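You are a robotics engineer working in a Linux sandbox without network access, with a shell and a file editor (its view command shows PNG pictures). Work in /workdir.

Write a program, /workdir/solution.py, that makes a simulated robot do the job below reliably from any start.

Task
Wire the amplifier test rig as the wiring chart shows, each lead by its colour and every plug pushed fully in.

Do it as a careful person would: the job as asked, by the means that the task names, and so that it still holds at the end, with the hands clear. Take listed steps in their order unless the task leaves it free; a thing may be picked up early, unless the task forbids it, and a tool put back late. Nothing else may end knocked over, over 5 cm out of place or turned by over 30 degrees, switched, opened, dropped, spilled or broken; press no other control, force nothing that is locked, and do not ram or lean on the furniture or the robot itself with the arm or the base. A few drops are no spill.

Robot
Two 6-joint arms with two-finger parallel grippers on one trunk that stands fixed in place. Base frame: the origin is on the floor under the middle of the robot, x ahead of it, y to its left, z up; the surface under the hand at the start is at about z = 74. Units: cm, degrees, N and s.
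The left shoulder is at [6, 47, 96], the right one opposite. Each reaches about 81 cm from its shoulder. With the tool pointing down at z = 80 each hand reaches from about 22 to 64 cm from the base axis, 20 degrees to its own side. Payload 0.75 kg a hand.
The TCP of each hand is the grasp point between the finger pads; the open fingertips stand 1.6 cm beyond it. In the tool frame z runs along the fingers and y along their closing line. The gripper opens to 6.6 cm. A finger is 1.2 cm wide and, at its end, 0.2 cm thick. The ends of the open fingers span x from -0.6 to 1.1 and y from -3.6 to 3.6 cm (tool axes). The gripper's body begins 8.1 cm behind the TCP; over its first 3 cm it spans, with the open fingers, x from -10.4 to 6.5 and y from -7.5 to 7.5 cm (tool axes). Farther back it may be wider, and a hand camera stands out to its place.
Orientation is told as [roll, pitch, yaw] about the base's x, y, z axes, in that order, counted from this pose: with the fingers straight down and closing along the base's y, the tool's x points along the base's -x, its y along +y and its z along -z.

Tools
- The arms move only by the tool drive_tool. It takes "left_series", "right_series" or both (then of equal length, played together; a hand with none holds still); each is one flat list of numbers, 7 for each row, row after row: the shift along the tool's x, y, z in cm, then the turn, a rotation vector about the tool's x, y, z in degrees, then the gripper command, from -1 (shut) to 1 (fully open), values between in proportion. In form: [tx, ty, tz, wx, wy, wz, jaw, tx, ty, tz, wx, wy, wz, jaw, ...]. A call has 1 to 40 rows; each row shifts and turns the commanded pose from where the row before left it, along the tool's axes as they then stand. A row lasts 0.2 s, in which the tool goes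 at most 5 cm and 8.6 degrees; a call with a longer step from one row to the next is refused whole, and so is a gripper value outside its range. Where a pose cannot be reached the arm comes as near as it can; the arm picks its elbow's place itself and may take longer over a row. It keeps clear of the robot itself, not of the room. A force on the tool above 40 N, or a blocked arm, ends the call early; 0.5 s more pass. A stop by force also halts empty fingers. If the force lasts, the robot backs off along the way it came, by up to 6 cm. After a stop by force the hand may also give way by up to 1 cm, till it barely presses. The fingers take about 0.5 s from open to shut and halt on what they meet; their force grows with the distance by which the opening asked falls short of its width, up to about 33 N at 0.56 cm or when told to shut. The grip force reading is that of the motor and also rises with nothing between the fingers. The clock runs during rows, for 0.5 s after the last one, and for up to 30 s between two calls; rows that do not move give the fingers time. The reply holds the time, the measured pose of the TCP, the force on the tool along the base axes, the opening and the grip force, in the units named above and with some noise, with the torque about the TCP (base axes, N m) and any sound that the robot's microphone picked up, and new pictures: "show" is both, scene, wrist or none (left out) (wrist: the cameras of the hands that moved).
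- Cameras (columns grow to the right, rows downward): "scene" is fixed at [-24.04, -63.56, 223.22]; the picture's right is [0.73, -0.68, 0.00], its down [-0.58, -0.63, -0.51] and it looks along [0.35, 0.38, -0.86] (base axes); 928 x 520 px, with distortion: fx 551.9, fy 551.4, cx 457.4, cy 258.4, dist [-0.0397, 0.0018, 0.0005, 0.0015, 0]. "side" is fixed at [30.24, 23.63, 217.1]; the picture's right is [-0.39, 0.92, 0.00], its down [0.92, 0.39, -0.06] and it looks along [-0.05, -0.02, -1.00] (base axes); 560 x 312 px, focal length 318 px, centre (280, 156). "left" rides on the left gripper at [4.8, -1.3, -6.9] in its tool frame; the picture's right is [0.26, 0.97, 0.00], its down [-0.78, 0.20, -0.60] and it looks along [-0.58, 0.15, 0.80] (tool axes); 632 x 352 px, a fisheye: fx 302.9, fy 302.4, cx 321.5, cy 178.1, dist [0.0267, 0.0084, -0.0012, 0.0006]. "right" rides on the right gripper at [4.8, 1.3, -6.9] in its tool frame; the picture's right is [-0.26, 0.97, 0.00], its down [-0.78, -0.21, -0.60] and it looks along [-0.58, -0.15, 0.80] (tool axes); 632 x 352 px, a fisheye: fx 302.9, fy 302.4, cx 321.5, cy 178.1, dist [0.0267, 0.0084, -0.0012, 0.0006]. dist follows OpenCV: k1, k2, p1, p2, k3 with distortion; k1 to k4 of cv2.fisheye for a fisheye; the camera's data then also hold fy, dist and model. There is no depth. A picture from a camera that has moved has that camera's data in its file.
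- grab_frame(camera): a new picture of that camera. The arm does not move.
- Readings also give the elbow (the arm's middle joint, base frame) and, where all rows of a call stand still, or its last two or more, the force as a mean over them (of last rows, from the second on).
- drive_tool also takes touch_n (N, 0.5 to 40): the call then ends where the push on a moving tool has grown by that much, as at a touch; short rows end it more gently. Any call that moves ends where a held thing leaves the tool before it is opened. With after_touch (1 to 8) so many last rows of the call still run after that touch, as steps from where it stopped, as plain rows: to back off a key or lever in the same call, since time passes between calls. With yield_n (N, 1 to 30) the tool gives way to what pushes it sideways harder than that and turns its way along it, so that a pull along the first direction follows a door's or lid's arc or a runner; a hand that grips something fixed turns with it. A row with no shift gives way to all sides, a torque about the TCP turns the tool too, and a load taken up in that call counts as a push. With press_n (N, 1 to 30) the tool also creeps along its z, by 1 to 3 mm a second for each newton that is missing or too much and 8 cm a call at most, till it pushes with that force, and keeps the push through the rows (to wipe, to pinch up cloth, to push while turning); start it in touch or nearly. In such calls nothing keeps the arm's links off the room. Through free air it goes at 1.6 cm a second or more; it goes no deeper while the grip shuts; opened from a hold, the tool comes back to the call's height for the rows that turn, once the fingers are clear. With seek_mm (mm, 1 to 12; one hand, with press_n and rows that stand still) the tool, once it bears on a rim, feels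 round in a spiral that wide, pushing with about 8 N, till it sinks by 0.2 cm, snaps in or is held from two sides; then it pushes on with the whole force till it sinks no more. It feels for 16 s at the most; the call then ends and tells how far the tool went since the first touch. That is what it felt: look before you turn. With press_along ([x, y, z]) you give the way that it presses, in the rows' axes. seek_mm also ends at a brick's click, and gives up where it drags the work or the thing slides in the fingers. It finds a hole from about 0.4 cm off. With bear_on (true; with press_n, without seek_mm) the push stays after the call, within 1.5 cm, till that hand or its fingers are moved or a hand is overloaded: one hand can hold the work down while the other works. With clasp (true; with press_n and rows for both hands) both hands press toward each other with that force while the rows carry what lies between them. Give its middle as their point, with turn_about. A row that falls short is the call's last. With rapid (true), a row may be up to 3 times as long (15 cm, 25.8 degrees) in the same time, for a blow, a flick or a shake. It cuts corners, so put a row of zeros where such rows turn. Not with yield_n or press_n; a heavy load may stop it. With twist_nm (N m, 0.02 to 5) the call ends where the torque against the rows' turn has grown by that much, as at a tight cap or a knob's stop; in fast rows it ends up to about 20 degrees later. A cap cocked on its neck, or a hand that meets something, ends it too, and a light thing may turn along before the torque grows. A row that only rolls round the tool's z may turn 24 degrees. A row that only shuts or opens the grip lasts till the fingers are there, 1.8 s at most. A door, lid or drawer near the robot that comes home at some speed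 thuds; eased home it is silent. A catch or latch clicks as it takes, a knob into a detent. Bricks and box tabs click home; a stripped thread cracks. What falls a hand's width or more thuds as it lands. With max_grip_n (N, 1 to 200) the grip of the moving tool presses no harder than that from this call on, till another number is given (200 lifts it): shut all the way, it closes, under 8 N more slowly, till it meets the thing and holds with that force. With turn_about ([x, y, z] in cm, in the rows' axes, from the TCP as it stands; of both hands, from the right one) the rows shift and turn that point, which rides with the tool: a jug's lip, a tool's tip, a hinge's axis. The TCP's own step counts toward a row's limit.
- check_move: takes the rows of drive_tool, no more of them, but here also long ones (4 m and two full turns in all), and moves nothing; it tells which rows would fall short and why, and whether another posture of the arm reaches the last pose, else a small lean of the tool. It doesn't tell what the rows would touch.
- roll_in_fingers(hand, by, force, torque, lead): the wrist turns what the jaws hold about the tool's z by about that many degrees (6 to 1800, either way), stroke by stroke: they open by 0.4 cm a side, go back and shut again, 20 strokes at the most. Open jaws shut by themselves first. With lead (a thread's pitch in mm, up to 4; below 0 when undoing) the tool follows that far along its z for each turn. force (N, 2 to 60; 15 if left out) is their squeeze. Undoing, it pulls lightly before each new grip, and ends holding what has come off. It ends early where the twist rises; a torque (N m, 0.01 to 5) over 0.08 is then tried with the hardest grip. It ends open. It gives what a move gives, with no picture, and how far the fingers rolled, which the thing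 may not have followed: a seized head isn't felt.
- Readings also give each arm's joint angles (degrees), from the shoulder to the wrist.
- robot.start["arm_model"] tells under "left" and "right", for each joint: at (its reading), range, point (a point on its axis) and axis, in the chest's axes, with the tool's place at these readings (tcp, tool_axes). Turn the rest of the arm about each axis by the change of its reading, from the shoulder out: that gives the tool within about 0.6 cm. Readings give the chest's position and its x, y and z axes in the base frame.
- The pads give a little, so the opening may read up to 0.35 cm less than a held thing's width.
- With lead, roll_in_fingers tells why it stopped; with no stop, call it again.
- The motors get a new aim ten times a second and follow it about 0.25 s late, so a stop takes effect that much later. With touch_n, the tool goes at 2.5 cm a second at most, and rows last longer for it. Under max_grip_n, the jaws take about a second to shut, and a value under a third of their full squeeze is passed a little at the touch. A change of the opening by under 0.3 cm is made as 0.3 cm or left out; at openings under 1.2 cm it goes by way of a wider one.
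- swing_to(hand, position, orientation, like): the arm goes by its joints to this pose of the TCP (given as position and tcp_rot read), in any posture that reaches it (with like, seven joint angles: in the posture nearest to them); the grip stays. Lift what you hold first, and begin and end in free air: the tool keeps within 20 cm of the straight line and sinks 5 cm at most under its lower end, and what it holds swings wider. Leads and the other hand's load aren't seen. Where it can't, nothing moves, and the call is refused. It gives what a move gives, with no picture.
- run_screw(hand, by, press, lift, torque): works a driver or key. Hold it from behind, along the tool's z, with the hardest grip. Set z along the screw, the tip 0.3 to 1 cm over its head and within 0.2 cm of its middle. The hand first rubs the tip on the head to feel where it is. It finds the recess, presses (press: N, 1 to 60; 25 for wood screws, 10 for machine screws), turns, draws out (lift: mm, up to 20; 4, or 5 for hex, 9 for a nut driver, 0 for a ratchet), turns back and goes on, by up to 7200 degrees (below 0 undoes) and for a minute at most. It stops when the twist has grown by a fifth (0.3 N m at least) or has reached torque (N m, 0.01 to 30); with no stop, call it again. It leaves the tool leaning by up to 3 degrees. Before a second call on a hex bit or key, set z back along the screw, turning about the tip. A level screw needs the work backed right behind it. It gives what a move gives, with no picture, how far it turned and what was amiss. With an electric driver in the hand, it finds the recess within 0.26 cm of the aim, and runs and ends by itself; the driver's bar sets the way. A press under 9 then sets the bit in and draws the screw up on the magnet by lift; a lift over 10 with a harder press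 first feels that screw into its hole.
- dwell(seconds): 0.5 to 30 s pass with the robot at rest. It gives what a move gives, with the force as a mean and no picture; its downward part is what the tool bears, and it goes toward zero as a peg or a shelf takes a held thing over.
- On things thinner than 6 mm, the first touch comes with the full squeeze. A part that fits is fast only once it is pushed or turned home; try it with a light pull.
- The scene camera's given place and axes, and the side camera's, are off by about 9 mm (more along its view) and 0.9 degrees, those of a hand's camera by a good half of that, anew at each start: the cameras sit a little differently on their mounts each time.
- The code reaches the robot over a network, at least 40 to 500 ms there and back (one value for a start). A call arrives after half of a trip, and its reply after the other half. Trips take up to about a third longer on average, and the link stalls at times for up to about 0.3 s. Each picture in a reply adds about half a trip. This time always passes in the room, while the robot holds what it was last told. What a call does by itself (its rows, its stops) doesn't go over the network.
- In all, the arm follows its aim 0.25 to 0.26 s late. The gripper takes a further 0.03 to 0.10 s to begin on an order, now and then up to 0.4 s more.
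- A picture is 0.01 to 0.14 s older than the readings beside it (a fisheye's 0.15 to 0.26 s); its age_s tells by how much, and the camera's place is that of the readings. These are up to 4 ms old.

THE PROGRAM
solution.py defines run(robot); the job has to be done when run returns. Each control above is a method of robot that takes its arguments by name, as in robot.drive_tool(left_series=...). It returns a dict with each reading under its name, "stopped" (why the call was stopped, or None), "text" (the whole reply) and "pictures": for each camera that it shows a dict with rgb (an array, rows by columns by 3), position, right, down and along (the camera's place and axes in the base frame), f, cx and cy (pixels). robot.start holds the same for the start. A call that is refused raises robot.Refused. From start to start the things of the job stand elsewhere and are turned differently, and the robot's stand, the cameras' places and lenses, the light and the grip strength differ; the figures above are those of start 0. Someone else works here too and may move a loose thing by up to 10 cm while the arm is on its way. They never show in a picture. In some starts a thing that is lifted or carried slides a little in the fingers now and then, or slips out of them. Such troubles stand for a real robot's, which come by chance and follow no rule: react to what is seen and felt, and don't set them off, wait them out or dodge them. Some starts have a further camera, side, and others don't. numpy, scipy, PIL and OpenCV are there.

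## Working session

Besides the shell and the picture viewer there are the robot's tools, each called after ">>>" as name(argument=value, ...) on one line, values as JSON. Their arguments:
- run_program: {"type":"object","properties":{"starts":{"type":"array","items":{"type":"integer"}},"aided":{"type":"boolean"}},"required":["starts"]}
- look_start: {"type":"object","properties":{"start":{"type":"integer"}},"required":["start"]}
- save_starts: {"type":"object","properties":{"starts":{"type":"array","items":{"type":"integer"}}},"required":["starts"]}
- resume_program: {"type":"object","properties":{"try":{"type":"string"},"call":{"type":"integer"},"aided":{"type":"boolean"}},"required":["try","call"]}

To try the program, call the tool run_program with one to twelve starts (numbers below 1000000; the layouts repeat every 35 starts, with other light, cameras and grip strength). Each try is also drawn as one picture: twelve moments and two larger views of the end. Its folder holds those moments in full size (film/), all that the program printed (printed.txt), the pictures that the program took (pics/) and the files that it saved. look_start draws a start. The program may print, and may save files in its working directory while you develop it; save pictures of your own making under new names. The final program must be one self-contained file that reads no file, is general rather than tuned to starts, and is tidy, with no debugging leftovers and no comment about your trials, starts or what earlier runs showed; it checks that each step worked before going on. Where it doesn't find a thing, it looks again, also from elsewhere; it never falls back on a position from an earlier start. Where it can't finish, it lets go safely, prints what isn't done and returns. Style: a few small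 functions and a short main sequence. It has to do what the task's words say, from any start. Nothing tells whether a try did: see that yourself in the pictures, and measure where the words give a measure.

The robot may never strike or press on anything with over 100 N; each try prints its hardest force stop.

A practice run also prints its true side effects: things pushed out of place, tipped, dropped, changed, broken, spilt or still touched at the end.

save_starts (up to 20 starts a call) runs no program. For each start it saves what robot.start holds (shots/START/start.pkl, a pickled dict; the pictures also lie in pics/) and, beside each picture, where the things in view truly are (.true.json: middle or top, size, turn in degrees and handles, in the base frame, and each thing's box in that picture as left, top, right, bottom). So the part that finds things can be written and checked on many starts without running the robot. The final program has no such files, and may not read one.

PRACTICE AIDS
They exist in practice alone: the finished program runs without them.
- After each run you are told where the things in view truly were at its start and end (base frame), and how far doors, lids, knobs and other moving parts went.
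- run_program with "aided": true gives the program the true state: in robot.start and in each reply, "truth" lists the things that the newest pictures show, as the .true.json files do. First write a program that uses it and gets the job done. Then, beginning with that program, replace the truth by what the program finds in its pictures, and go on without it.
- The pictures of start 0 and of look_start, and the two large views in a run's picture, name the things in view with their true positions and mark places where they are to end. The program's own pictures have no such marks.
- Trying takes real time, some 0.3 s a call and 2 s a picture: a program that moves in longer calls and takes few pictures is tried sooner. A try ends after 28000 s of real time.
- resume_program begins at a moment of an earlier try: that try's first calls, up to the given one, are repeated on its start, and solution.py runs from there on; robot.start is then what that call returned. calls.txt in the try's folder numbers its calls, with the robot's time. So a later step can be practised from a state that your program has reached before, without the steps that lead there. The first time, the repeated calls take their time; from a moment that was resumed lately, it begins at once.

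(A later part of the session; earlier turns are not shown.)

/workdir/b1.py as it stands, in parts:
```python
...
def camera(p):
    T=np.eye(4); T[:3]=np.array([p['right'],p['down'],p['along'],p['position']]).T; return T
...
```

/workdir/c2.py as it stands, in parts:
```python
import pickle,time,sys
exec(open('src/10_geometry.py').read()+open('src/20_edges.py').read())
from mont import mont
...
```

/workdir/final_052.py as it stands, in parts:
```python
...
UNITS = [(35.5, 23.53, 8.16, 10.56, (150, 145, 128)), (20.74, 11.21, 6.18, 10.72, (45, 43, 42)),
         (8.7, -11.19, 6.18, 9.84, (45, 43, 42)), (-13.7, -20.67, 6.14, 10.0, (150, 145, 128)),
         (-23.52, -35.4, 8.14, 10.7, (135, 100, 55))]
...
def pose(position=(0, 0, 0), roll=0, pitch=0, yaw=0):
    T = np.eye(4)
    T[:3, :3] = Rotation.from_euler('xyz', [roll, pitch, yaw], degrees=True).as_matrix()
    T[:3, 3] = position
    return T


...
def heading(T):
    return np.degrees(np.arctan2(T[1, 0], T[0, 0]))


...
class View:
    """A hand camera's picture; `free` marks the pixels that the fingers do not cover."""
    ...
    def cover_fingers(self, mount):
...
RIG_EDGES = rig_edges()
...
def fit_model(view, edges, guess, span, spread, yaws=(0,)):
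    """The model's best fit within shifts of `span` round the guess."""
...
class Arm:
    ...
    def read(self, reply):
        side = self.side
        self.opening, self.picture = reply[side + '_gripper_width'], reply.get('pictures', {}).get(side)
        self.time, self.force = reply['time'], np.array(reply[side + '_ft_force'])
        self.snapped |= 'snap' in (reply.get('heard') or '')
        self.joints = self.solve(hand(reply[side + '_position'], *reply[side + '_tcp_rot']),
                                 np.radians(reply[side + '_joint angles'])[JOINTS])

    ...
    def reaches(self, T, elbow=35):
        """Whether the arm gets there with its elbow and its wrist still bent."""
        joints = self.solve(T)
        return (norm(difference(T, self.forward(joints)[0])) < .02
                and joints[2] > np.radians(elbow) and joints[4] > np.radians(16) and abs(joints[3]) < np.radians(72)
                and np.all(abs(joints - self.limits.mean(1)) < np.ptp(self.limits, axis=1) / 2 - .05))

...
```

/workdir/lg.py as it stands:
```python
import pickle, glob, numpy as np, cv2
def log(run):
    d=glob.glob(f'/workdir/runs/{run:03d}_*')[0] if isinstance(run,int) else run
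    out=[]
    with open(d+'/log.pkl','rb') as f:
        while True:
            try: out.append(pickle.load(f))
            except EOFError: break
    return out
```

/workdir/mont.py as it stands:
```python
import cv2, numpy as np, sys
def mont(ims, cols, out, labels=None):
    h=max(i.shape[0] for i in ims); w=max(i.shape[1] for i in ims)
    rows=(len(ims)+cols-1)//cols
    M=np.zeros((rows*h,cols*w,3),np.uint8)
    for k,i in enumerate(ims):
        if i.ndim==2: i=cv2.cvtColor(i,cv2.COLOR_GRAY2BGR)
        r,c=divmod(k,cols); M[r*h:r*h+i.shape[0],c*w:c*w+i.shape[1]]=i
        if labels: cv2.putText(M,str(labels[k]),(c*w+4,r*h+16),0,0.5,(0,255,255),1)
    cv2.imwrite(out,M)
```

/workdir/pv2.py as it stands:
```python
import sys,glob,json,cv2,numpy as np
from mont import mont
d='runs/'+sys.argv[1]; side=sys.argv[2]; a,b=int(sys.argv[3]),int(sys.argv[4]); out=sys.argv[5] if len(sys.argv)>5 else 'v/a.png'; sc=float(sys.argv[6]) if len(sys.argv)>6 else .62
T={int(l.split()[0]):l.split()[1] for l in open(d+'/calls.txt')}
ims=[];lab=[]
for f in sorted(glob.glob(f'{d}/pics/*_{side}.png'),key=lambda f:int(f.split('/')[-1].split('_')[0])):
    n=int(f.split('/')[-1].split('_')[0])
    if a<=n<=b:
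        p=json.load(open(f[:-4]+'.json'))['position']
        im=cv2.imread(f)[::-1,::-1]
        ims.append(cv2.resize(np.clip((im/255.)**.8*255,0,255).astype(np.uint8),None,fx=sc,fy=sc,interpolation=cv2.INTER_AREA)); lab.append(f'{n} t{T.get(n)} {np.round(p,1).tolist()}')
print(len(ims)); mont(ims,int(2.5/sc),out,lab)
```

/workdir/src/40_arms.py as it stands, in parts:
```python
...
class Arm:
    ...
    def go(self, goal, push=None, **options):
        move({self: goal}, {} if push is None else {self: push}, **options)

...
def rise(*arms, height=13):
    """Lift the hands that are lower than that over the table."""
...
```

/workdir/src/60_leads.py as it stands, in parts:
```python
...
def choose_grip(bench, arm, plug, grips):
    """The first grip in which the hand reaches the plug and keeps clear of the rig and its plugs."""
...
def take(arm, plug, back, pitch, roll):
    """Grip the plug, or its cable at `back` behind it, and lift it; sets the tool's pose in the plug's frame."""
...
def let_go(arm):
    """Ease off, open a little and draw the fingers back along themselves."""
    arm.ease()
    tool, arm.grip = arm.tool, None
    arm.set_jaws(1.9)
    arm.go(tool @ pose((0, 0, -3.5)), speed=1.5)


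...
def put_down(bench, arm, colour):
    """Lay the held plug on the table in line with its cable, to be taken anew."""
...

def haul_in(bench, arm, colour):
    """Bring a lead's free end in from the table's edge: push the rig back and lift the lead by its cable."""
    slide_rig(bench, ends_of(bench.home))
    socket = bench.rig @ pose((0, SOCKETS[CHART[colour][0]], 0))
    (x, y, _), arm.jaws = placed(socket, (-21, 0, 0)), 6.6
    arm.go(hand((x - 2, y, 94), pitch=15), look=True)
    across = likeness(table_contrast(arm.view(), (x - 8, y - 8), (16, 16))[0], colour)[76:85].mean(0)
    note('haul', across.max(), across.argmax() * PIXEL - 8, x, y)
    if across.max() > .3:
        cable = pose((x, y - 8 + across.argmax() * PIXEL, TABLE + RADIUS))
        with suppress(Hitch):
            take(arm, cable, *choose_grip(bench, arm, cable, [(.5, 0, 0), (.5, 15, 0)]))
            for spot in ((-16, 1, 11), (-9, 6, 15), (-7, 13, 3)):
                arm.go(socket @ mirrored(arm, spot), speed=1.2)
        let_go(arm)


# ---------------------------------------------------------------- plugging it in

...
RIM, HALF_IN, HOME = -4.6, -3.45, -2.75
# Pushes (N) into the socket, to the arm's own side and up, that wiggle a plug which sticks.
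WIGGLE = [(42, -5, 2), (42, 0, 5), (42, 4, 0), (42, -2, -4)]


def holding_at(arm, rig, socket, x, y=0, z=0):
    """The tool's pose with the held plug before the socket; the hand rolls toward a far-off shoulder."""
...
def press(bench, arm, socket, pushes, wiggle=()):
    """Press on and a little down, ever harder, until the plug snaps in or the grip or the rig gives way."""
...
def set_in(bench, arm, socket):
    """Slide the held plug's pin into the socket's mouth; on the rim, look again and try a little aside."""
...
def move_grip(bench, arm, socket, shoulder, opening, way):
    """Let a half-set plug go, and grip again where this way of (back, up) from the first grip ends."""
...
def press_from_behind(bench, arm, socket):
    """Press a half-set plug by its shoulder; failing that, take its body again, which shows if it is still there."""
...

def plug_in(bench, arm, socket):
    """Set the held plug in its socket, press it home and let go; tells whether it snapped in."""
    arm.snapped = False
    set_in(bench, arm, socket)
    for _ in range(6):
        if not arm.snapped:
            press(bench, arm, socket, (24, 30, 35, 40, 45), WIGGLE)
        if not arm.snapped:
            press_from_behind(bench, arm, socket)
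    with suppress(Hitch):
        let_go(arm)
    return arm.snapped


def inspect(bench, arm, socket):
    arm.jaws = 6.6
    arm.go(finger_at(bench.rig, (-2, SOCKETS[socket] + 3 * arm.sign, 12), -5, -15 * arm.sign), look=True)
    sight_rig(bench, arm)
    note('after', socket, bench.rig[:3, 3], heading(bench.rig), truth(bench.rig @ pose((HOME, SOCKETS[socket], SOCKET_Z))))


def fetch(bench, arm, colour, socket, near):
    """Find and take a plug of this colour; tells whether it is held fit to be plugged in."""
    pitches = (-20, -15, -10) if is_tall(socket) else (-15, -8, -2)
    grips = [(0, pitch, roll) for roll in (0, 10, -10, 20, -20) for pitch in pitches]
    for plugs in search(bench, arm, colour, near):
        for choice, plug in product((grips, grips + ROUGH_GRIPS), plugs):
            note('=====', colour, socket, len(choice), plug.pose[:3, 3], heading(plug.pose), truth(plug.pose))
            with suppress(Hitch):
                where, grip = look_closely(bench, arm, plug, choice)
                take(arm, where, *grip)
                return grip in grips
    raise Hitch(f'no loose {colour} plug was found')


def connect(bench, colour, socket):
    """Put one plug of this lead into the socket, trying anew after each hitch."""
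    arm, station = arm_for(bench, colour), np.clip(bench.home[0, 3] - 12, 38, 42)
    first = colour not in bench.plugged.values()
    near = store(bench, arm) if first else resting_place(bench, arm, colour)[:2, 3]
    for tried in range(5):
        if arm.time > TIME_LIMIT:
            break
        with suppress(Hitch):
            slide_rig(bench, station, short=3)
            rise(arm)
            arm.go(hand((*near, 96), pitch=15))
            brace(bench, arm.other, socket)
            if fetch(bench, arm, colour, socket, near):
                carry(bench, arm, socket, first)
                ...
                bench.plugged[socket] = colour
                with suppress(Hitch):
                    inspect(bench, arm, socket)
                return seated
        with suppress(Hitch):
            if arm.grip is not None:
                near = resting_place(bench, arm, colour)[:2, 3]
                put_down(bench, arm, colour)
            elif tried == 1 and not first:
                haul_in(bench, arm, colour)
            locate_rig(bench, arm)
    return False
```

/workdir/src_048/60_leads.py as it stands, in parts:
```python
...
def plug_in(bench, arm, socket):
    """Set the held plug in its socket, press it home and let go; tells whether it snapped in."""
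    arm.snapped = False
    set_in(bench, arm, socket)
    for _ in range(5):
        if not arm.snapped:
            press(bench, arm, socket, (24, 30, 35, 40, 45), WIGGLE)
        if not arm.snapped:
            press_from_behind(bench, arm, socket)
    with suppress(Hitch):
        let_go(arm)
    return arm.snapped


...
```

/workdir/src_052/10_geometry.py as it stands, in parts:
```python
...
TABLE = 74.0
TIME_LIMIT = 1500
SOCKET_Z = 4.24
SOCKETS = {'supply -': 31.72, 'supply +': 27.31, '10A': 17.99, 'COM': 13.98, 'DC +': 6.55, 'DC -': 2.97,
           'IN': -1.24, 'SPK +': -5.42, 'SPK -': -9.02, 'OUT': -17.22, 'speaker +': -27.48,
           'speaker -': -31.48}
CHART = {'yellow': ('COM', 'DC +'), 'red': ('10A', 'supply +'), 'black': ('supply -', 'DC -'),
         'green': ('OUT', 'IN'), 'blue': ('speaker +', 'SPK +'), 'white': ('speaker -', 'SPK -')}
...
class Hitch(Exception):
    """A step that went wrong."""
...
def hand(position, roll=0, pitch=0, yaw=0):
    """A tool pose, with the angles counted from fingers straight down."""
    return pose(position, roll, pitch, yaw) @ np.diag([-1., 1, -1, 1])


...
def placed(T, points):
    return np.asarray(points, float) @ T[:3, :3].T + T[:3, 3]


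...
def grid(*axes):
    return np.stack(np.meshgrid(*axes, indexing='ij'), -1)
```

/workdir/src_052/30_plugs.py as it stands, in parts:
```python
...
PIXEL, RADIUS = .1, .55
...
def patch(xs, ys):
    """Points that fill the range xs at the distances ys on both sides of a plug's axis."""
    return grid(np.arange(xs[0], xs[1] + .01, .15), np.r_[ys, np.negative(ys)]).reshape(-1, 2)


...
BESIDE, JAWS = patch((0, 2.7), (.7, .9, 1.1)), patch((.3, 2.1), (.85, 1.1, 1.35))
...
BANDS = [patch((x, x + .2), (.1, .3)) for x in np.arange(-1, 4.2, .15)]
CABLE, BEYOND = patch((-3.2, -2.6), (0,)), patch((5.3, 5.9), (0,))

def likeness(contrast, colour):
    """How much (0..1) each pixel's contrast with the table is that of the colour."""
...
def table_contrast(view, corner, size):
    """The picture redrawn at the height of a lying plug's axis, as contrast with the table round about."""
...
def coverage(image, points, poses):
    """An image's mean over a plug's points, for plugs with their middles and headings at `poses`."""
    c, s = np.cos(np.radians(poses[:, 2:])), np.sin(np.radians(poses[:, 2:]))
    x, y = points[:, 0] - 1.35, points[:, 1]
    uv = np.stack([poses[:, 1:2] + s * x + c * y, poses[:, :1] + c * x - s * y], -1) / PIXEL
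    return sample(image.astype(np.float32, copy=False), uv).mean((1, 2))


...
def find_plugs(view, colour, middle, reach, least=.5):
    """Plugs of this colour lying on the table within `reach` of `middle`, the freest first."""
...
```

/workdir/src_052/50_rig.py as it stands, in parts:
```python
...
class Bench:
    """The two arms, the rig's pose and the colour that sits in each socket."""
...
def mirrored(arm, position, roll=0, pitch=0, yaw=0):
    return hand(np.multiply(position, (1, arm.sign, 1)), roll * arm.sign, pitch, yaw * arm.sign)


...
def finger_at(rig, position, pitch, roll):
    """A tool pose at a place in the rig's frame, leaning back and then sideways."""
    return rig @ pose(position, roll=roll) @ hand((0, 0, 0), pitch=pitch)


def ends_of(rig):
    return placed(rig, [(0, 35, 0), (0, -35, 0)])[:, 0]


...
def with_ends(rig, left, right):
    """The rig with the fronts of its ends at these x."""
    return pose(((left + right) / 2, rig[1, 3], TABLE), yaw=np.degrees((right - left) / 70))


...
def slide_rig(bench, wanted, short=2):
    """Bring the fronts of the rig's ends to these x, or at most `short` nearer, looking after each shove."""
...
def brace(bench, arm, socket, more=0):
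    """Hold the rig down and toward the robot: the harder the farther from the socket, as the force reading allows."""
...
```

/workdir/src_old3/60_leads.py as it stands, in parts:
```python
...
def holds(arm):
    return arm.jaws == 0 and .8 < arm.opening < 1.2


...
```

View /workdir/v/a.png

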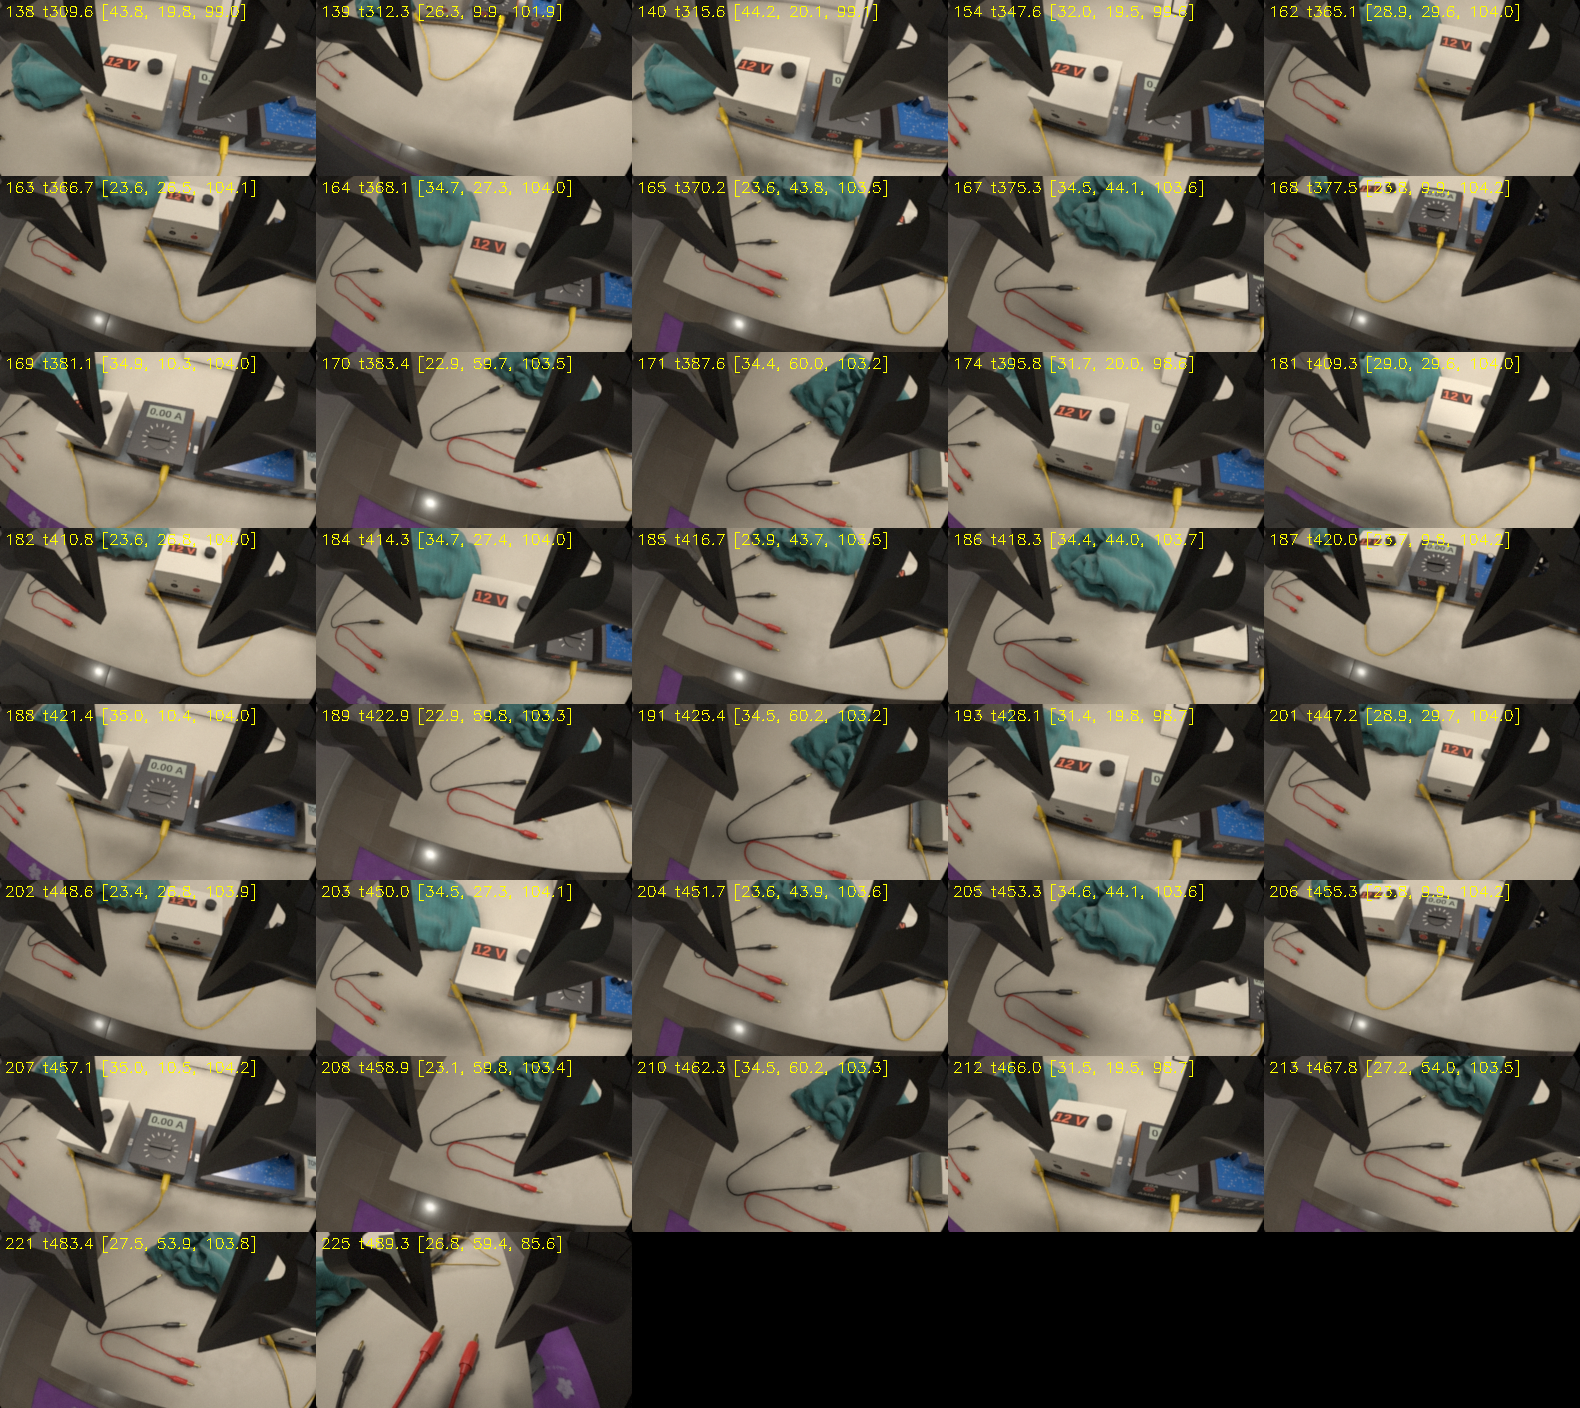

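```bash
cd /workdir && python pv2.py 053_start138 left 185 495 v/a.png .5
```

```text
34
```

View /workdir/v/a.png

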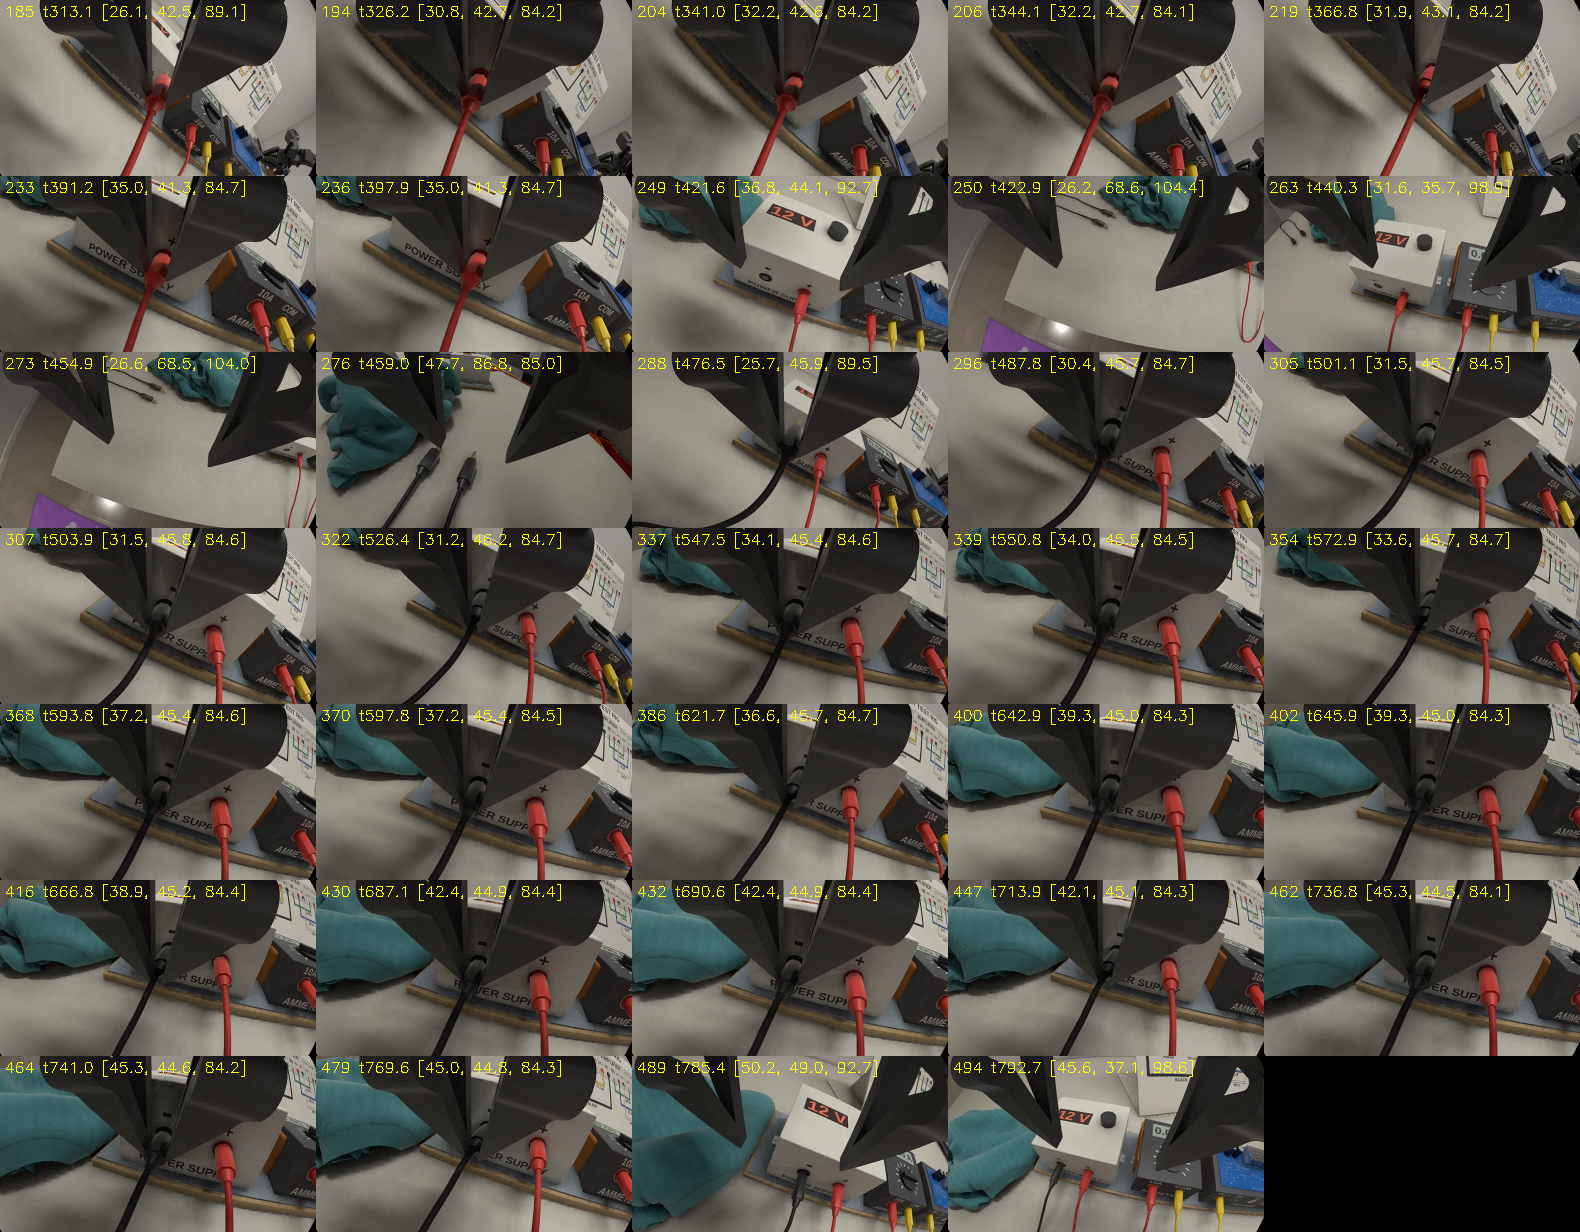

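```bash
cd /workdir; cat > m1.py <<'E'
import glob,json,sys,pickle
exec(open('final_052.py').read())
np.set_printoptions(precision=1,suppress=True,linewidth=200)
def load(d,n,side):
    f=f'runs/{d}/pics/{n:03d}_{side}'; p=json.load(open(f+'.json')); p['rgb']=cv2.imread(f+'.png')[...,::-1].copy()
    cam=pose(p['position']); cam[:3,:3]=Rotation.from_matrix(np.transpose([p[a] for a in('right','down','along')])).as_matrix(); return p,cam
def mount(side):
    s=1 if side=='left' else -1
    M=pose((4.8,-1.3*s,-6.9)); M[:3,:3]=Rotation.from_matrix(np.transpose([(.26*s,.97,0),(-.78,.2*s,-.6),(-.58,.15*s,.8)])).as_matrix(); return M
def view(d,n,side,op):
    p,cam=load(d,n,side); v=View(p,op); v.camera=cam; v.cover_fingers(mount(side)); return v
if __name__=='__main__':
    for n,op,g in ((249,6.6,(42,14,-3)),(263,6.6,(40,14,0)),(296,1,(40,14,0)),(307,1,(40,14,0)),(337,1,(41,14,-2)),(368,1,(42,14,-4)),(400,1,(43,14,-6)),(430,1,(44,14,-8)),(462,1,(45,14,-10)),(489,6.6,(46,14,-12)),(494,6.6,(46,14,-12))):
        v=view('053_start138',n,'left',op); f=fit_model(v,RIG_EDGES,inv(v.camera)@pose((*g[:2],74),yaw=g[2]),(5,5,2),(5,5,3,4,4,6),np.linspace(-6,6,5))
        R=v.camera@f.to_camera; print(n,round(f.score),R[:3,3],round(heading(R),1),'ends',ends_of(R))
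    st=pickle.load(open('shots/33/start.pkl','rb'))
    class Rb: start=st
    b=Bench(Rb); arm=b.arms[1]
    for ends,y0 in (((40,40),14),((42,42),14),((43,40),14),((46,40),14),((38,38),14),((36,36),14),((40,30),14),((36,30),14),((40,40),8),((40,40),2),((40,40),-9)):
        rig=with_ends(pose((0,y0,74)),*ends); out=[]
        for roll in (33,38):
          for el in (62,55,48):
            spots=sorted([(y,back) for l,r,_,back,_ in UNITS[:-1] for y in np.linspace(r+1,l-1,19)+.5 if y<23.7],reverse=True)
            out.append(next(round(31.72-y,1) for y,back in spots if arm.reaches(finger_at(rig,(back+1.5,y,6.5),-17,roll),el)))
        print(ends,y0,out)
E
time python m1.py; grep -n "def shove" -A45 src_old4/50_rig.py | head -90
```

```text
249 179 [43.  12.2 75.9] -3.2 ends [45.  41.1]
263 223 [38.6 12.6 74.8] -0.4 ends [38.8 38.5]
296 91 [40.7 12.9 76.2] 0.5 ends [40.4 41. ]
307 93 [41.1 13.  76.3] -0.9 ends [41.7 40.6]
337 46 [41.4 13.3 75.7] -3.8 ends [43.7 39.1]
368 63 [42.7 13.  75.9] -7.4 ends [47.2 38.2]
400 53 [43.6 13.3 75.2] -9.7 ends [49.5 37.8]
430 62 [44.8 13.1 75.5] -13.0 ends [52.7 36.9]
462 63 [46.  12.8 75.5] -16.3 ends [55.9 36.2]
489 205 [46.1 12.  76.5] -19.1 ends [57.6 34.7]
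494 233 [44.9 12.2 75.3] -19.3 ends [56.4 33.4]
(40, 40) 14 [np.float64(45.9), np.float64(45.9), np.float64(41.4), np.float64(45.9), np.float64(41.4), np.float64(39.4)]
(42, 42) 14 [np.float64(47.0), np.float64(45.9), np.float64(45.9), np.float64(45.9), np.float64(45.9), np.float64(41.4)]
(43, 40) 14 [np.float64(45.9), np.float64(45.9), np.float64(41.4), np.float64(45.9), np.float64(41.4), np.float64(40.4)]
(46, 40) 14 [np.float64(45.9), np.float64(45.9), np.float64(41.4), np.float64(45.9), np.float64(45.9), np.float64(40.4)]
(38, 38) 14 [np.float64(45.9), np.float64(41.4), np.float64(39.4), np.float64(41.4), np.float64(39.4), np.float64(37.4)]
(36, 36) 14 [np.float64(41.4), np.float64(39.4), np.float64(37.4), np.float64(39.4), np.float64(37.4), np.float64(36.4)]
(40, 30) 14 [np.float64(37.4), np.float64(36.4), np.float64(34.5), np.float64(36.4), np.float64(34.5), np.float64(33.5)]
(36, 30) 14 [np.float64(37.4), np.float64(35.4), np.float64(34.5), np.float64(36.4), np.float64(34.5), np.float64(32.5)]
(40, 40) 8 [np.float64(39.4), np.float64(36.4), np.float64(35.4), np.float64(37.4), np.float64(35.4), np.float64(33.5)]
(40, 40) 2 [np.float64(32.5), np.float64(30.5), np.float64(29.5), np.float64(31.5), np.float64(29.5), np.float64(27.5)]
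(40, 40) -9 [np.float64(23.5), np.float64(23.5), np.float64(18.6), np.float64(23.5), np.float64(19.0), np.float64(17.3)]
177:def shove(bench, arms, where, goal):
178-    """Slide the rig to the goal with fingers at the back, front or side of these arms' end units."""
179-    def poses(rig, gap, up=0):
180-        return {arm: rig @ pose(gap * out + (0, 0, up)) @ touch for arm, (touch, out) in contacts.items()}
181-
182-    park(*bench.arms)
183-    contacts, start = {arm: contact(bench, arm, where) for arm in arms}, bench.rig
184-    for arm in arms:
185-        arm.jaws = 0
186-    for gap, up in ((-1 if where == 'back' else 1.3, 6), (1.3, 2.6), (1.3, 0)):
187-        move(poses(start, gap, up))
188-    move(poses(start, .4), speed=.5)
189-    bench.rig = goal
190-    move(poses(goal, 0), {arm: (-11 if where == 'side' else -5.5) * goal[:3, :3] @ out for arm, (_, out) in contacts.items()}, speed=1.3)
191-    move(poses(goal, 1.3), speed=1.5)
192-    move(poses(goal, 1, 6))
193-
194-
195-def slide_rig(bench, goal):
196-    """Bring the rig to the goal: first nearer, then sideways, then away, looking after each shove."""
197-    for _ in range(12):
198-        ends, wanted, y = ends_of(bench.rig), ends_of(goal), bench.rig[1, 3]
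199-        aside, away = goal[1, 3] - y, wanted - ends
200-        note('slide miss', away, aside)
201-        if min(away) < -1.5:
202-            arms, where, ends = list(compress(bench.arms, away < -.5)), 'back', np.minimum(ends, wanted)
203-        elif abs(aside) > 1.2:
204-            arms, where, y = [bench.arms[int(aside > 0)]], 'side', goal[1, 3]
205-        elif max(away) > 1.8:
206-            arms, where, ends = list(compress(bench.arms, away > 1)), 'front', np.maximum(ends, wanted)
207-        else:
208-            return
209-        with suppress(Hitch):
210-            shove(bench, arms, where, rig_between(*ends, y))
211-        locate_rig(bench, arms[-int(y < 0)])
212-    raise Hitch('the rig could not be moved')
213-
214-
215-def brace(bench, arm, socket):
216-    """Set the shut fingers behind the rig, beside the socket or as near to it as the arm reaches."""
217-    def hook(y, back, gap=0, z=5.6):
218-        return finger_at(bench.rig, (back + 1.65 + gap, y, z), -12, -30 * arm.sign)
219-
220-    spots = [(y, back) for left, right, _, back, _ in UNITS[1:-1] for y in np.linspace(right, left, 9) + arm.sign * .5
221-             if (y - SOCKETS[socket]) * arm.sign > 8 and right + .4 < y < left - .4]
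222-    y, back = first_lean(arm, lambda *spot: hook(*spot, 1), sorted(spots, key=lambda spot: spot[0] * arm.sign))
real	1m4.102s
user	1m1.610s
sys	0m5.553s
```

```bash
cd /workdir && sleep 2; cat > m2.py <<'E'
from m1 import *
for n in (87,89,90,92,95,98,100,139,162,164):
    v=view('053_start136',n,'left',6.6); x=52 if n==139 else 40
    f=fit_model(v,RIG_EDGES,inv(v.camera)@pose((x,-2.7,74)),(5,5,2),(5,5,3,4,4,6),np.linspace(-6,6,5))
    rig=pose((x,-2.7,74)); v.camera=rig@inv(f.to_camera)
    ps=find_plugs(v,'yellow',v.camera[:2,3]+(5,0),22)
    print(n,round(f.score),[(round(p.score,2),placed(inv(rig),placed(p.pose,(1.35,0,0))),round(heading(p.pose))) for p in ps])
E
python m2.py; ls runs | grep -E "^04[5-8]" | tr '\n' ' '; grep -h " brace " runs/048_*/notes.txt | awk '{printf "%d ", $4}' | tr ' ' '\n' | sort -n | uniq -c | tr '\n' ';'
```

```text
87 48 [(np.float64(-0.02), array([ 0.1, 37.7,  0.5]), 49)]
89 111 [(np.float64(0.56), array([ 0.7, 37.9,  0.5]), 45)]
90 100 [(np.float64(0.26), array([ 1.8, 33.5,  0.5]), 43)]
92 47 []
95 195 []
98 48 []
100 176 [(np.float64(0.89), array([ 0.6, 38.4,  0.5]), 45)]
139 158 []
162 35 [(np.float64(-0.1), array([ 3.1, 36.2,  0.5]), 42)]
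164 79 [(np.float64(-0.05), array([ 1.5, 32.1,  0.5]), 42)]
045_start0 045_start1 045_start10 045_start11 045_start17 045_start19 045_start25 045_start26 045_start30 045_start33 045_start8 045_start9 046_start37 046_start38 046_start39 046_start40 046_start50 046_start51 046_start53 046_start55 046_start56 046_start57 046_start58 046_start59 047_start16 047_start29 047_start31 047_start32 047_start51 048_start101 048_start102 048_start104 048_start75 048_start76 048_start82 048_start83 048_start86 048_start93 048_start97 048_start98 048_start99      50 8;     22 9;      6 10;      5 11;      1 12;      4 13;      9 14;      6 17;      3 18;      5 19;      4 20;      2 21;     12 23;      8 25;     13 27;      3 28;      2 29;      5 31;     10 32;      2 34;      3 36;
```

```bash
cd /workdir && cat > /tmp/ed1.py <<'E'
import re
def sub(f,a,b):
    s=open(f).read(); assert s.count(a)==1,(f,a,s.count(a)); open(f,'w').write(s.replace(a,b))
def between(f,a,b,new):
    s=open(f).read(); i=s.index(a); j=s.index(b,i); open(f,'w').write(s[:i]+new+s[j:])
sub('src/10_geometry.py','TIME_LIMIT = 1500','TIME_LIMIT = 1800')
s=open('src/30_plugs.py').read().rstrip('\n')
s+='''


def find_cable(view, colour, middle, yaw):
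    """A plug-long straight piece of this lead's cable near `middle`, heading roughly this way, or None."""
    corner, steps = np.subtract(middle, 8), np.arange(2, 14, .25)
    own = likeness(table_contrast(view, corner, (16, 16))[0], colour)
    poses = grid(steps, steps, yaw + np.arange(-82.5, 90, 15)).reshape(-1, 3)
    merit = coverage(own, AXIS, poses) - 2 * coverage(own, BESIDE, poses) - .04 * norm(poses[:, :2] - 8, axis=1)
    at = poses[merit.argmax()]
    note('cable', colour, merit.max(), at)
    return pose((*corner + at[:2], TABLE + RADIUS), yaw=at[2]) @ pose((-1.35, 0, 0)) if merit.max() > .25 else None


'''
open('src/30_plugs.py','w').write(s)
sub('src/30_plugs.py',"CABLE, BEYOND = patch((-3.2, -2.6), (0,)), patch((5.3, 5.9), (0,))","CABLE, AXIS, BEYOND = patch((-3.2, -2.6), (0,)), patch((0, 2.7), (0,)), patch((5.3, 5.9), (0,))")
between('src/60_leads.py','def haul_in(','# ---------------------------------------------------------------- plugging it in','''def take_cable(bench, arm, colour, spot, yaw):
    """Grip a lead's cable near this spot before its first socket, facing roughly this way; tells whether it did."""
    x, y, _ = placed(bench.rig, (spot[0], SOCKETS[CHART[colour][0]] + spot[1] * arm.sign, 0))
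    rise(arm)
    arm.jaws = 6.6
    arm.go(hand((x - 2, y, 94), pitch=15), look=True)
    cable = find_cable(arm.view(), colour, (x, y), yaw * arm.sign)
    if cable is not None:
        with suppress(Hitch):
            ahead = cable @ pose((9, 0, 0))
            take(arm, ahead, *choose_grip(bench, arm, ahead, [(9, pitch, 0) for pitch in (0, 15, -15)]))
    return arm.grip is not None


def haul_in(bench, arm, colour):
    """Draw a lead's free end into the open by its cable: off the rig's board, or else in from the table's edge."""
    if take_cable(bench, arm, colour, (-10, 17), 90):
        put_down(bench, arm, colour)
        return
    slide_rig(bench, ends_of(bench.home))
    if take_cable(bench, arm, colour, (-21, 0), 0):
        with suppress(Hitch):
            for spot in ((-16, 1, 11), (-9, 6, 15), (-7, 13, 3)):
                arm.go(bench.rig @ pose((0, SOCKETS[CHART[colour][0]], 0)) @ mirrored(arm, spot), speed=1.2)
        let_go(arm)


''')
between('src/60_leads.py','def plug_in(','def inspect(','''def shorten_lever(bench, arm, socket):
    """Leave the plug half set, swing the rig's far end in so that it can be held nearer, and take the plug again."""
    grip = arm.grip
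    with suppress(Hitch):
        let_go(arm)
        slide_rig(bench, SWUNG_IN[::arm.sign])
    rise(arm)
    arm.grip, arm.jaws = grip, 2.6
    for up in (9, 5):
        arm.go(holding_at(arm, bench.rig, socket, HALF_IN - 3, z=up), speed=3)
    with suppress(Hitch):
        brace(bench, arm.other, socket)
    move_grip(bench, arm, socket, HALF_IN, 2.6, ((2.4, 2.4), (1.6, 1.2), (.7, .5), (0, 0)))
    if not arm.holds():
        raise Hitch('the plug is not in its socket')


def plug_in(bench, arm, socket):
    """Set the held plug in its socket, press it home and let go; tells whether it snapped in."""
    arm.snapped, start = False, heading(bench.rig)
    set_in(bench, arm, socket)
    for tried in range(7):
        if not arm.snapped and tried in (2, 5) and (start - heading(bench.rig)) * arm.sign > 2.5:
            shorten_lever(bench, arm, socket)
        if not arm.snapped:
            press(bench, arm, socket, (24, 30, 35, 40, 45), WIGGLE)
        if not arm.snapped:
            press_from_behind(bench, arm, socket)
    with suppress(Hitch):
        let_go(arm)
    return arm.snapped


''')
sub('src/60_leads.py',"WIGGLE = [(42, -5, 2), (42, 0, 5), (42, 4, 0), (42, -2, -4)]\n","WIGGLE = [(42, -5, 2), (42, 0, 5), (42, 4, 0), (42, -2, -4)]\n# The nearest x for the front of the rig's end with the socket, and for its far end.\nSWUNG_IN = (39, 30)\n")
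sub('src/60_leads.py',"""                return grip in grips
    raise""","""                return grip in grips
    if colour in bench.plugged.values():
        haul_in(bench, arm, colour)
    raise""")
sub('src/60_leads.py',"""            elif tried == 1 and not first:
                haul_in(bench, arm, colour)
""","")
sub('src/60_leads.py',"    for tried in range(5):\n        if arm.time","    for _ in range(5):\n        if arm.time")
E
python /tmp/ed1.py && cat src/90_main.py | head -30; cat > m3.py <<'E'
from m1 import *
note=print
exec(''.join(open(f).read() for f in sorted(glob.glob('src/[123]*.py'))))
import time
ims=[]
for n in (87,89,90,95,162):
    v=view('053_start136',n,'left',6.6); x=40
    f=fit_model(v,RIG_EDGES,inv(v.camera)@pose((x,-2.7,74)),(3,3,2),(5,5,3,4,4,6))
    rig=pose((x,-2.7,74)); v.camera=rig@inv(f.to_camera); t=time.time()
    for col,sp,yw in (('yellow',(-10,17),90),('yellow',(-21,0),0),('black',(-10,35),90),('white',(-10,17),90),('blue',(-10,17),90),('green',(-10,17),90)):
        c=find_cable(v,col,(x+sp[0],-2.7+13.98+sp[1]),yw)
    print(n,time.time()-t)
E
python m3.py; cat pv.py | head -30; ls views | head -5; ls views | wc -l
```

```text
def run(robot):
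    bench, colours = Bench(robot), list(CHART)
    try:
        survey(bench)
        while colours:
            colour = next_lead(bench, colours)
            colours.remove(colour)
            for socket in CHART[colour]:
                if not connect(bench, colour, socket):
                    print(f'Not done: the {colour} lead is not fully in {socket}')
        slide_rig(bench, ends_of(bench.home))
    except Hitch as hitch:
        print('Not done:', hitch)
    with suppress(Hitch):
        park(*bench.arms)
cable yellow 0.7345230588696138 [ 9.5  6.5 37.5]
cable yellow 0.0 [  8.    8.  -82.5]
cable black 0.0 [8.  8.  7.5]
cable white 0.0 [8.  8.  7.5]
cable blue 0.0 [8.  8.  7.5]
cable green 0.0 [8.  8.  7.5]
87 0.7423124313354492
cable yellow 0.6728610662798385 [11.8  8.8 37.5]
cable yellow 0.0 [  8.    8.  -82.5]
cable black 0.0 [8.  8.  7.5]
cable white 0.0 [8.  8.  7.5]
cable blue 0.0 [8.  8.  7.5]
cable green 0.0 [8.  8.  7.5]
89 0.617279052734375
cable yellow 0.7252105062559653 [ 9.8  6.8 37.5]
cable yellow 0.0 [  8.    8.  -82.5]
cable black 0.0 [ 8.   8.  52.5]
cable white 0.0 [8.  8.  7.5]
cable blue 0.0 [8.  8.  7.5]
cable green 0.0 [8.  8.  7.5]
90 0.6498003005981445
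cable yellow 0.6097049244538999 [10.8  7.  37.5]
cable yellow 0.0 [  8.    8.  -82.5]
cable black 6.953743286430836e-05 [  8.    8.  142.5]
cable white 0.0 [8.  8.  7.5]
cable blue 0.0 [8.  8.  7.5]
cable green 0.0 [8.  8.  7.5]
95 0.530709981918335
cable yellow 0.748505226406192 [10.8  6.5 37.5]
cable yellow 0.0 [  8.    8.  -82.5]
cable black 0.002322895612347421 [ 7.8  8.8 97.5]
cable white 0.0 [8.  8.  7.5]
cable blue 0.0 [8.  8.  7.5]
cable green 0.0 [8.  8.  7.5]
162 0.487323522567749
"""pv.py RUN 'start:call start:call ...' [cols] [scale]: hand pictures, turned upright"""
from lg import *; from mont import *
import sys
ims=[];lab=[];C={}
k=float(sys.argv[4]) if len(sys.argv)>4 else 1
for it in sys.argv[2].split():
    n,i=map(int,it.split(':'))
    if n not in C: C={n:log(f'runs/{sys.argv[1]}_start{n}')}
    for s,p in C[n][i][2].get('pictures',{}).items():
        a=p['rgb'][...,::-1] if s in('scene','side') else p['rgb'][::-1,::-1,::-1]
        ims.append(cv2.resize(np.clip((a/255.)**.75*255,0,255).astype(np.uint8),None,fx=k,fy=k,interpolation=cv2.INTER_AREA)); lab.append(f'{n}:{i} {s}')
mont(ims,int(sys.argv[3]) if len(sys.argv)>3 else 2,'v/a.png',lab)
034_start13.pkl
034_start7.pkl
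036_start0.pkl
036_start13.pkl
036_start33.pkl
28
```

```bash
cd /workdir && python - <<'E'
import json,glob
for n in range(35):
    T=json.load(open(glob.glob(f'shots/{n}/pics/*scene.true.json')[0])); T=T if isinstance(T,list) else T.get('things',T)
    if n==0: print([t['name'] for t in T])
    r=[t for t in T if 'rig' in t['name'].lower() or 'board' in t['name'].lower()]
    print(n,[ [round(v) for v in t.get('centre',t.get('middle',[0]))[:2]] for t in r],end='; ')
E
echo; grep -h "calib" runs/04[5-8]_*/notes.txt | tail -1; for d in runs/04[2568]_*; do s=${d##*start}; echo -n "$((s%35)):"; grep calib $d/notes.txt | tail -1 | sed 's/.*calib \[\([^]]*\)\].*/\1/' | awk '{printf "(%.0f,%.0f) ",$1,$2}'; done; echo; grep -n "haul" runs/051_start99/notes.txt; cat exp_order.py; cat fake.py | head -40; cat dry.py | head -20
```

```text
['patch lead', 'banana plug', 'banana plug', 'patch lead', 'banana plug', 'banana plug', 'patch lead', 'banana plug', 'banana plug', 'patch lead', 'jack plug', 'jack plug', 'patch lead', 'banana plug', 'banana plug', 'patch lead']
0 []; 1 []; 2 []; 3 []; 4 []; 5 []; 6 []; 7 []; 8 []; 9 []; 10 []; 11 []; 12 []; 13 []; 14 []; 15 []; 16 []; 17 []; 18 []; 19 []; 20 []; 21 []; 22 []; 23 []; 24 []; 25 []; 26 []; 27 []; 28 []; 29 []; 30 []; 31 []; 32 []; 33 []; 34 []; 
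9 t33 calib [51.04  2.18 73.99] 0.28 [ 0.19  0.    0.11  0.27  0.94 -0.29] [ 1.05  0.49 -0.27 -2.87  0.14  1.26] cost 55.76
0:(51,7) 10:(52,2) 12:(46,-3) 13:(51,-3) 14:(51,13) 19:(51,-8) 25:(46,2) 33:(52,12) 34:(41,2) 6:(46,2) 7:(46,-8) 8:(47,3) 0:(51,7) 1:(51,-2) 10:(52,2) 11:(46,2) 17:(52,8) 19:(51,-8) 25:(46,2) 26:(46,7) 30:(46,2) 33:(52,12) 8:(47,3) 9:(46,2) 2:(51,2) 3:(51,-3) 4:(52,7) 5:(51,-2) 15:(46,3) 16:(51,-2) 18:(52,-4) 20:(51,-3) 21:(51,-3) 22:(47,2) 23:(51,6) 24:(46,2) 31:(51,-3) 32:(52,7) 34:(41,2) 5:(51,-2) 6:(46,2) 12:(46,-3) 13:(51,-3) 16:(51,-2) 23:(51,7) 27:(51,7) 28:(46,-2) 29:(51,2) 
757:467 t845 haul 1.00 1.30 30.14 -24.95
771:481 t870 hauled THINGS b(50,30,78) b(50,21,78) b(50,17,78) b(50,9,78) b(50,34,78) b(50,6,78) j(50,-14,78) j(50,2,78) b(50,-25,78) b(26,-28,75)
_survey = survey
def survey(bench):
    global CHART
    _survey(bench)
    order = ['black', 'green', 'red'] if bench.home[1, 3] > 0 else ['white', 'yellow', 'black']
    CHART = {c: CHART[c] for c in order}
"""Run solution.py against an ideal arm that replays pictures: catches slips of the pen only."""
import sys,os,pickle
os.makedirs('/tmp/rp',exist_ok=True)
exec(open('/workdir/solution.py').read())
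from lg import log
L=log('runs/046_start58')
REC=Rec(None,'/workdir/runs/046_start58',5000,out='/tmp/rp')
class R:
    Refused=ValueError; start=L[0][2]; i=379
    def drive_tool(s,**k):
        r=dict(L[s.i][2]); 
        if k.get('show')=='wrist': r['pictures']=L[s.j][2]['pictures']
        print('drive',{a:len(b)//7 for a,b in k.items() if a!='show'},k['show']); return r
    def check_move(s,**k): return {'text':'in reach'}
    def swing_to(s,**k): return L[s.i][2]
r=R(); b=Bench(r); b.home=b.rig=pose((37.5,6,74),yaw=-1.7)
l,a=b.arms
for arm in b.arms:
    p=L[0][2]['pictures'][arm.side]; cam=pose(p['position']); cam[:3,:3]=np.transpose([p[k] for k in('right','down','along')]); arm.mount=inv(arm.tool)@cam
    arm.read(L[379][2]); arm.command=arm.joints
r.j=381; a.grip=gripping(-15); l.braced=14
press(b,a,'IN',(40,45),WIGGLE)
try: press_from_behind(b,a,'IN')
except Hitch as h: print(h)
put_down(b,a,'green')
r.j=167; print(next_lead(b,['black','green']))
import sys,os
os.makedirs('/tmp/rp',exist_ok=True)
exec(open('/workdir/solution.py').read()); REPLAY=('/workdir/runs/'+sys.argv[1],int(sys.argv[2])); run(None,'/tmp/rp')
```

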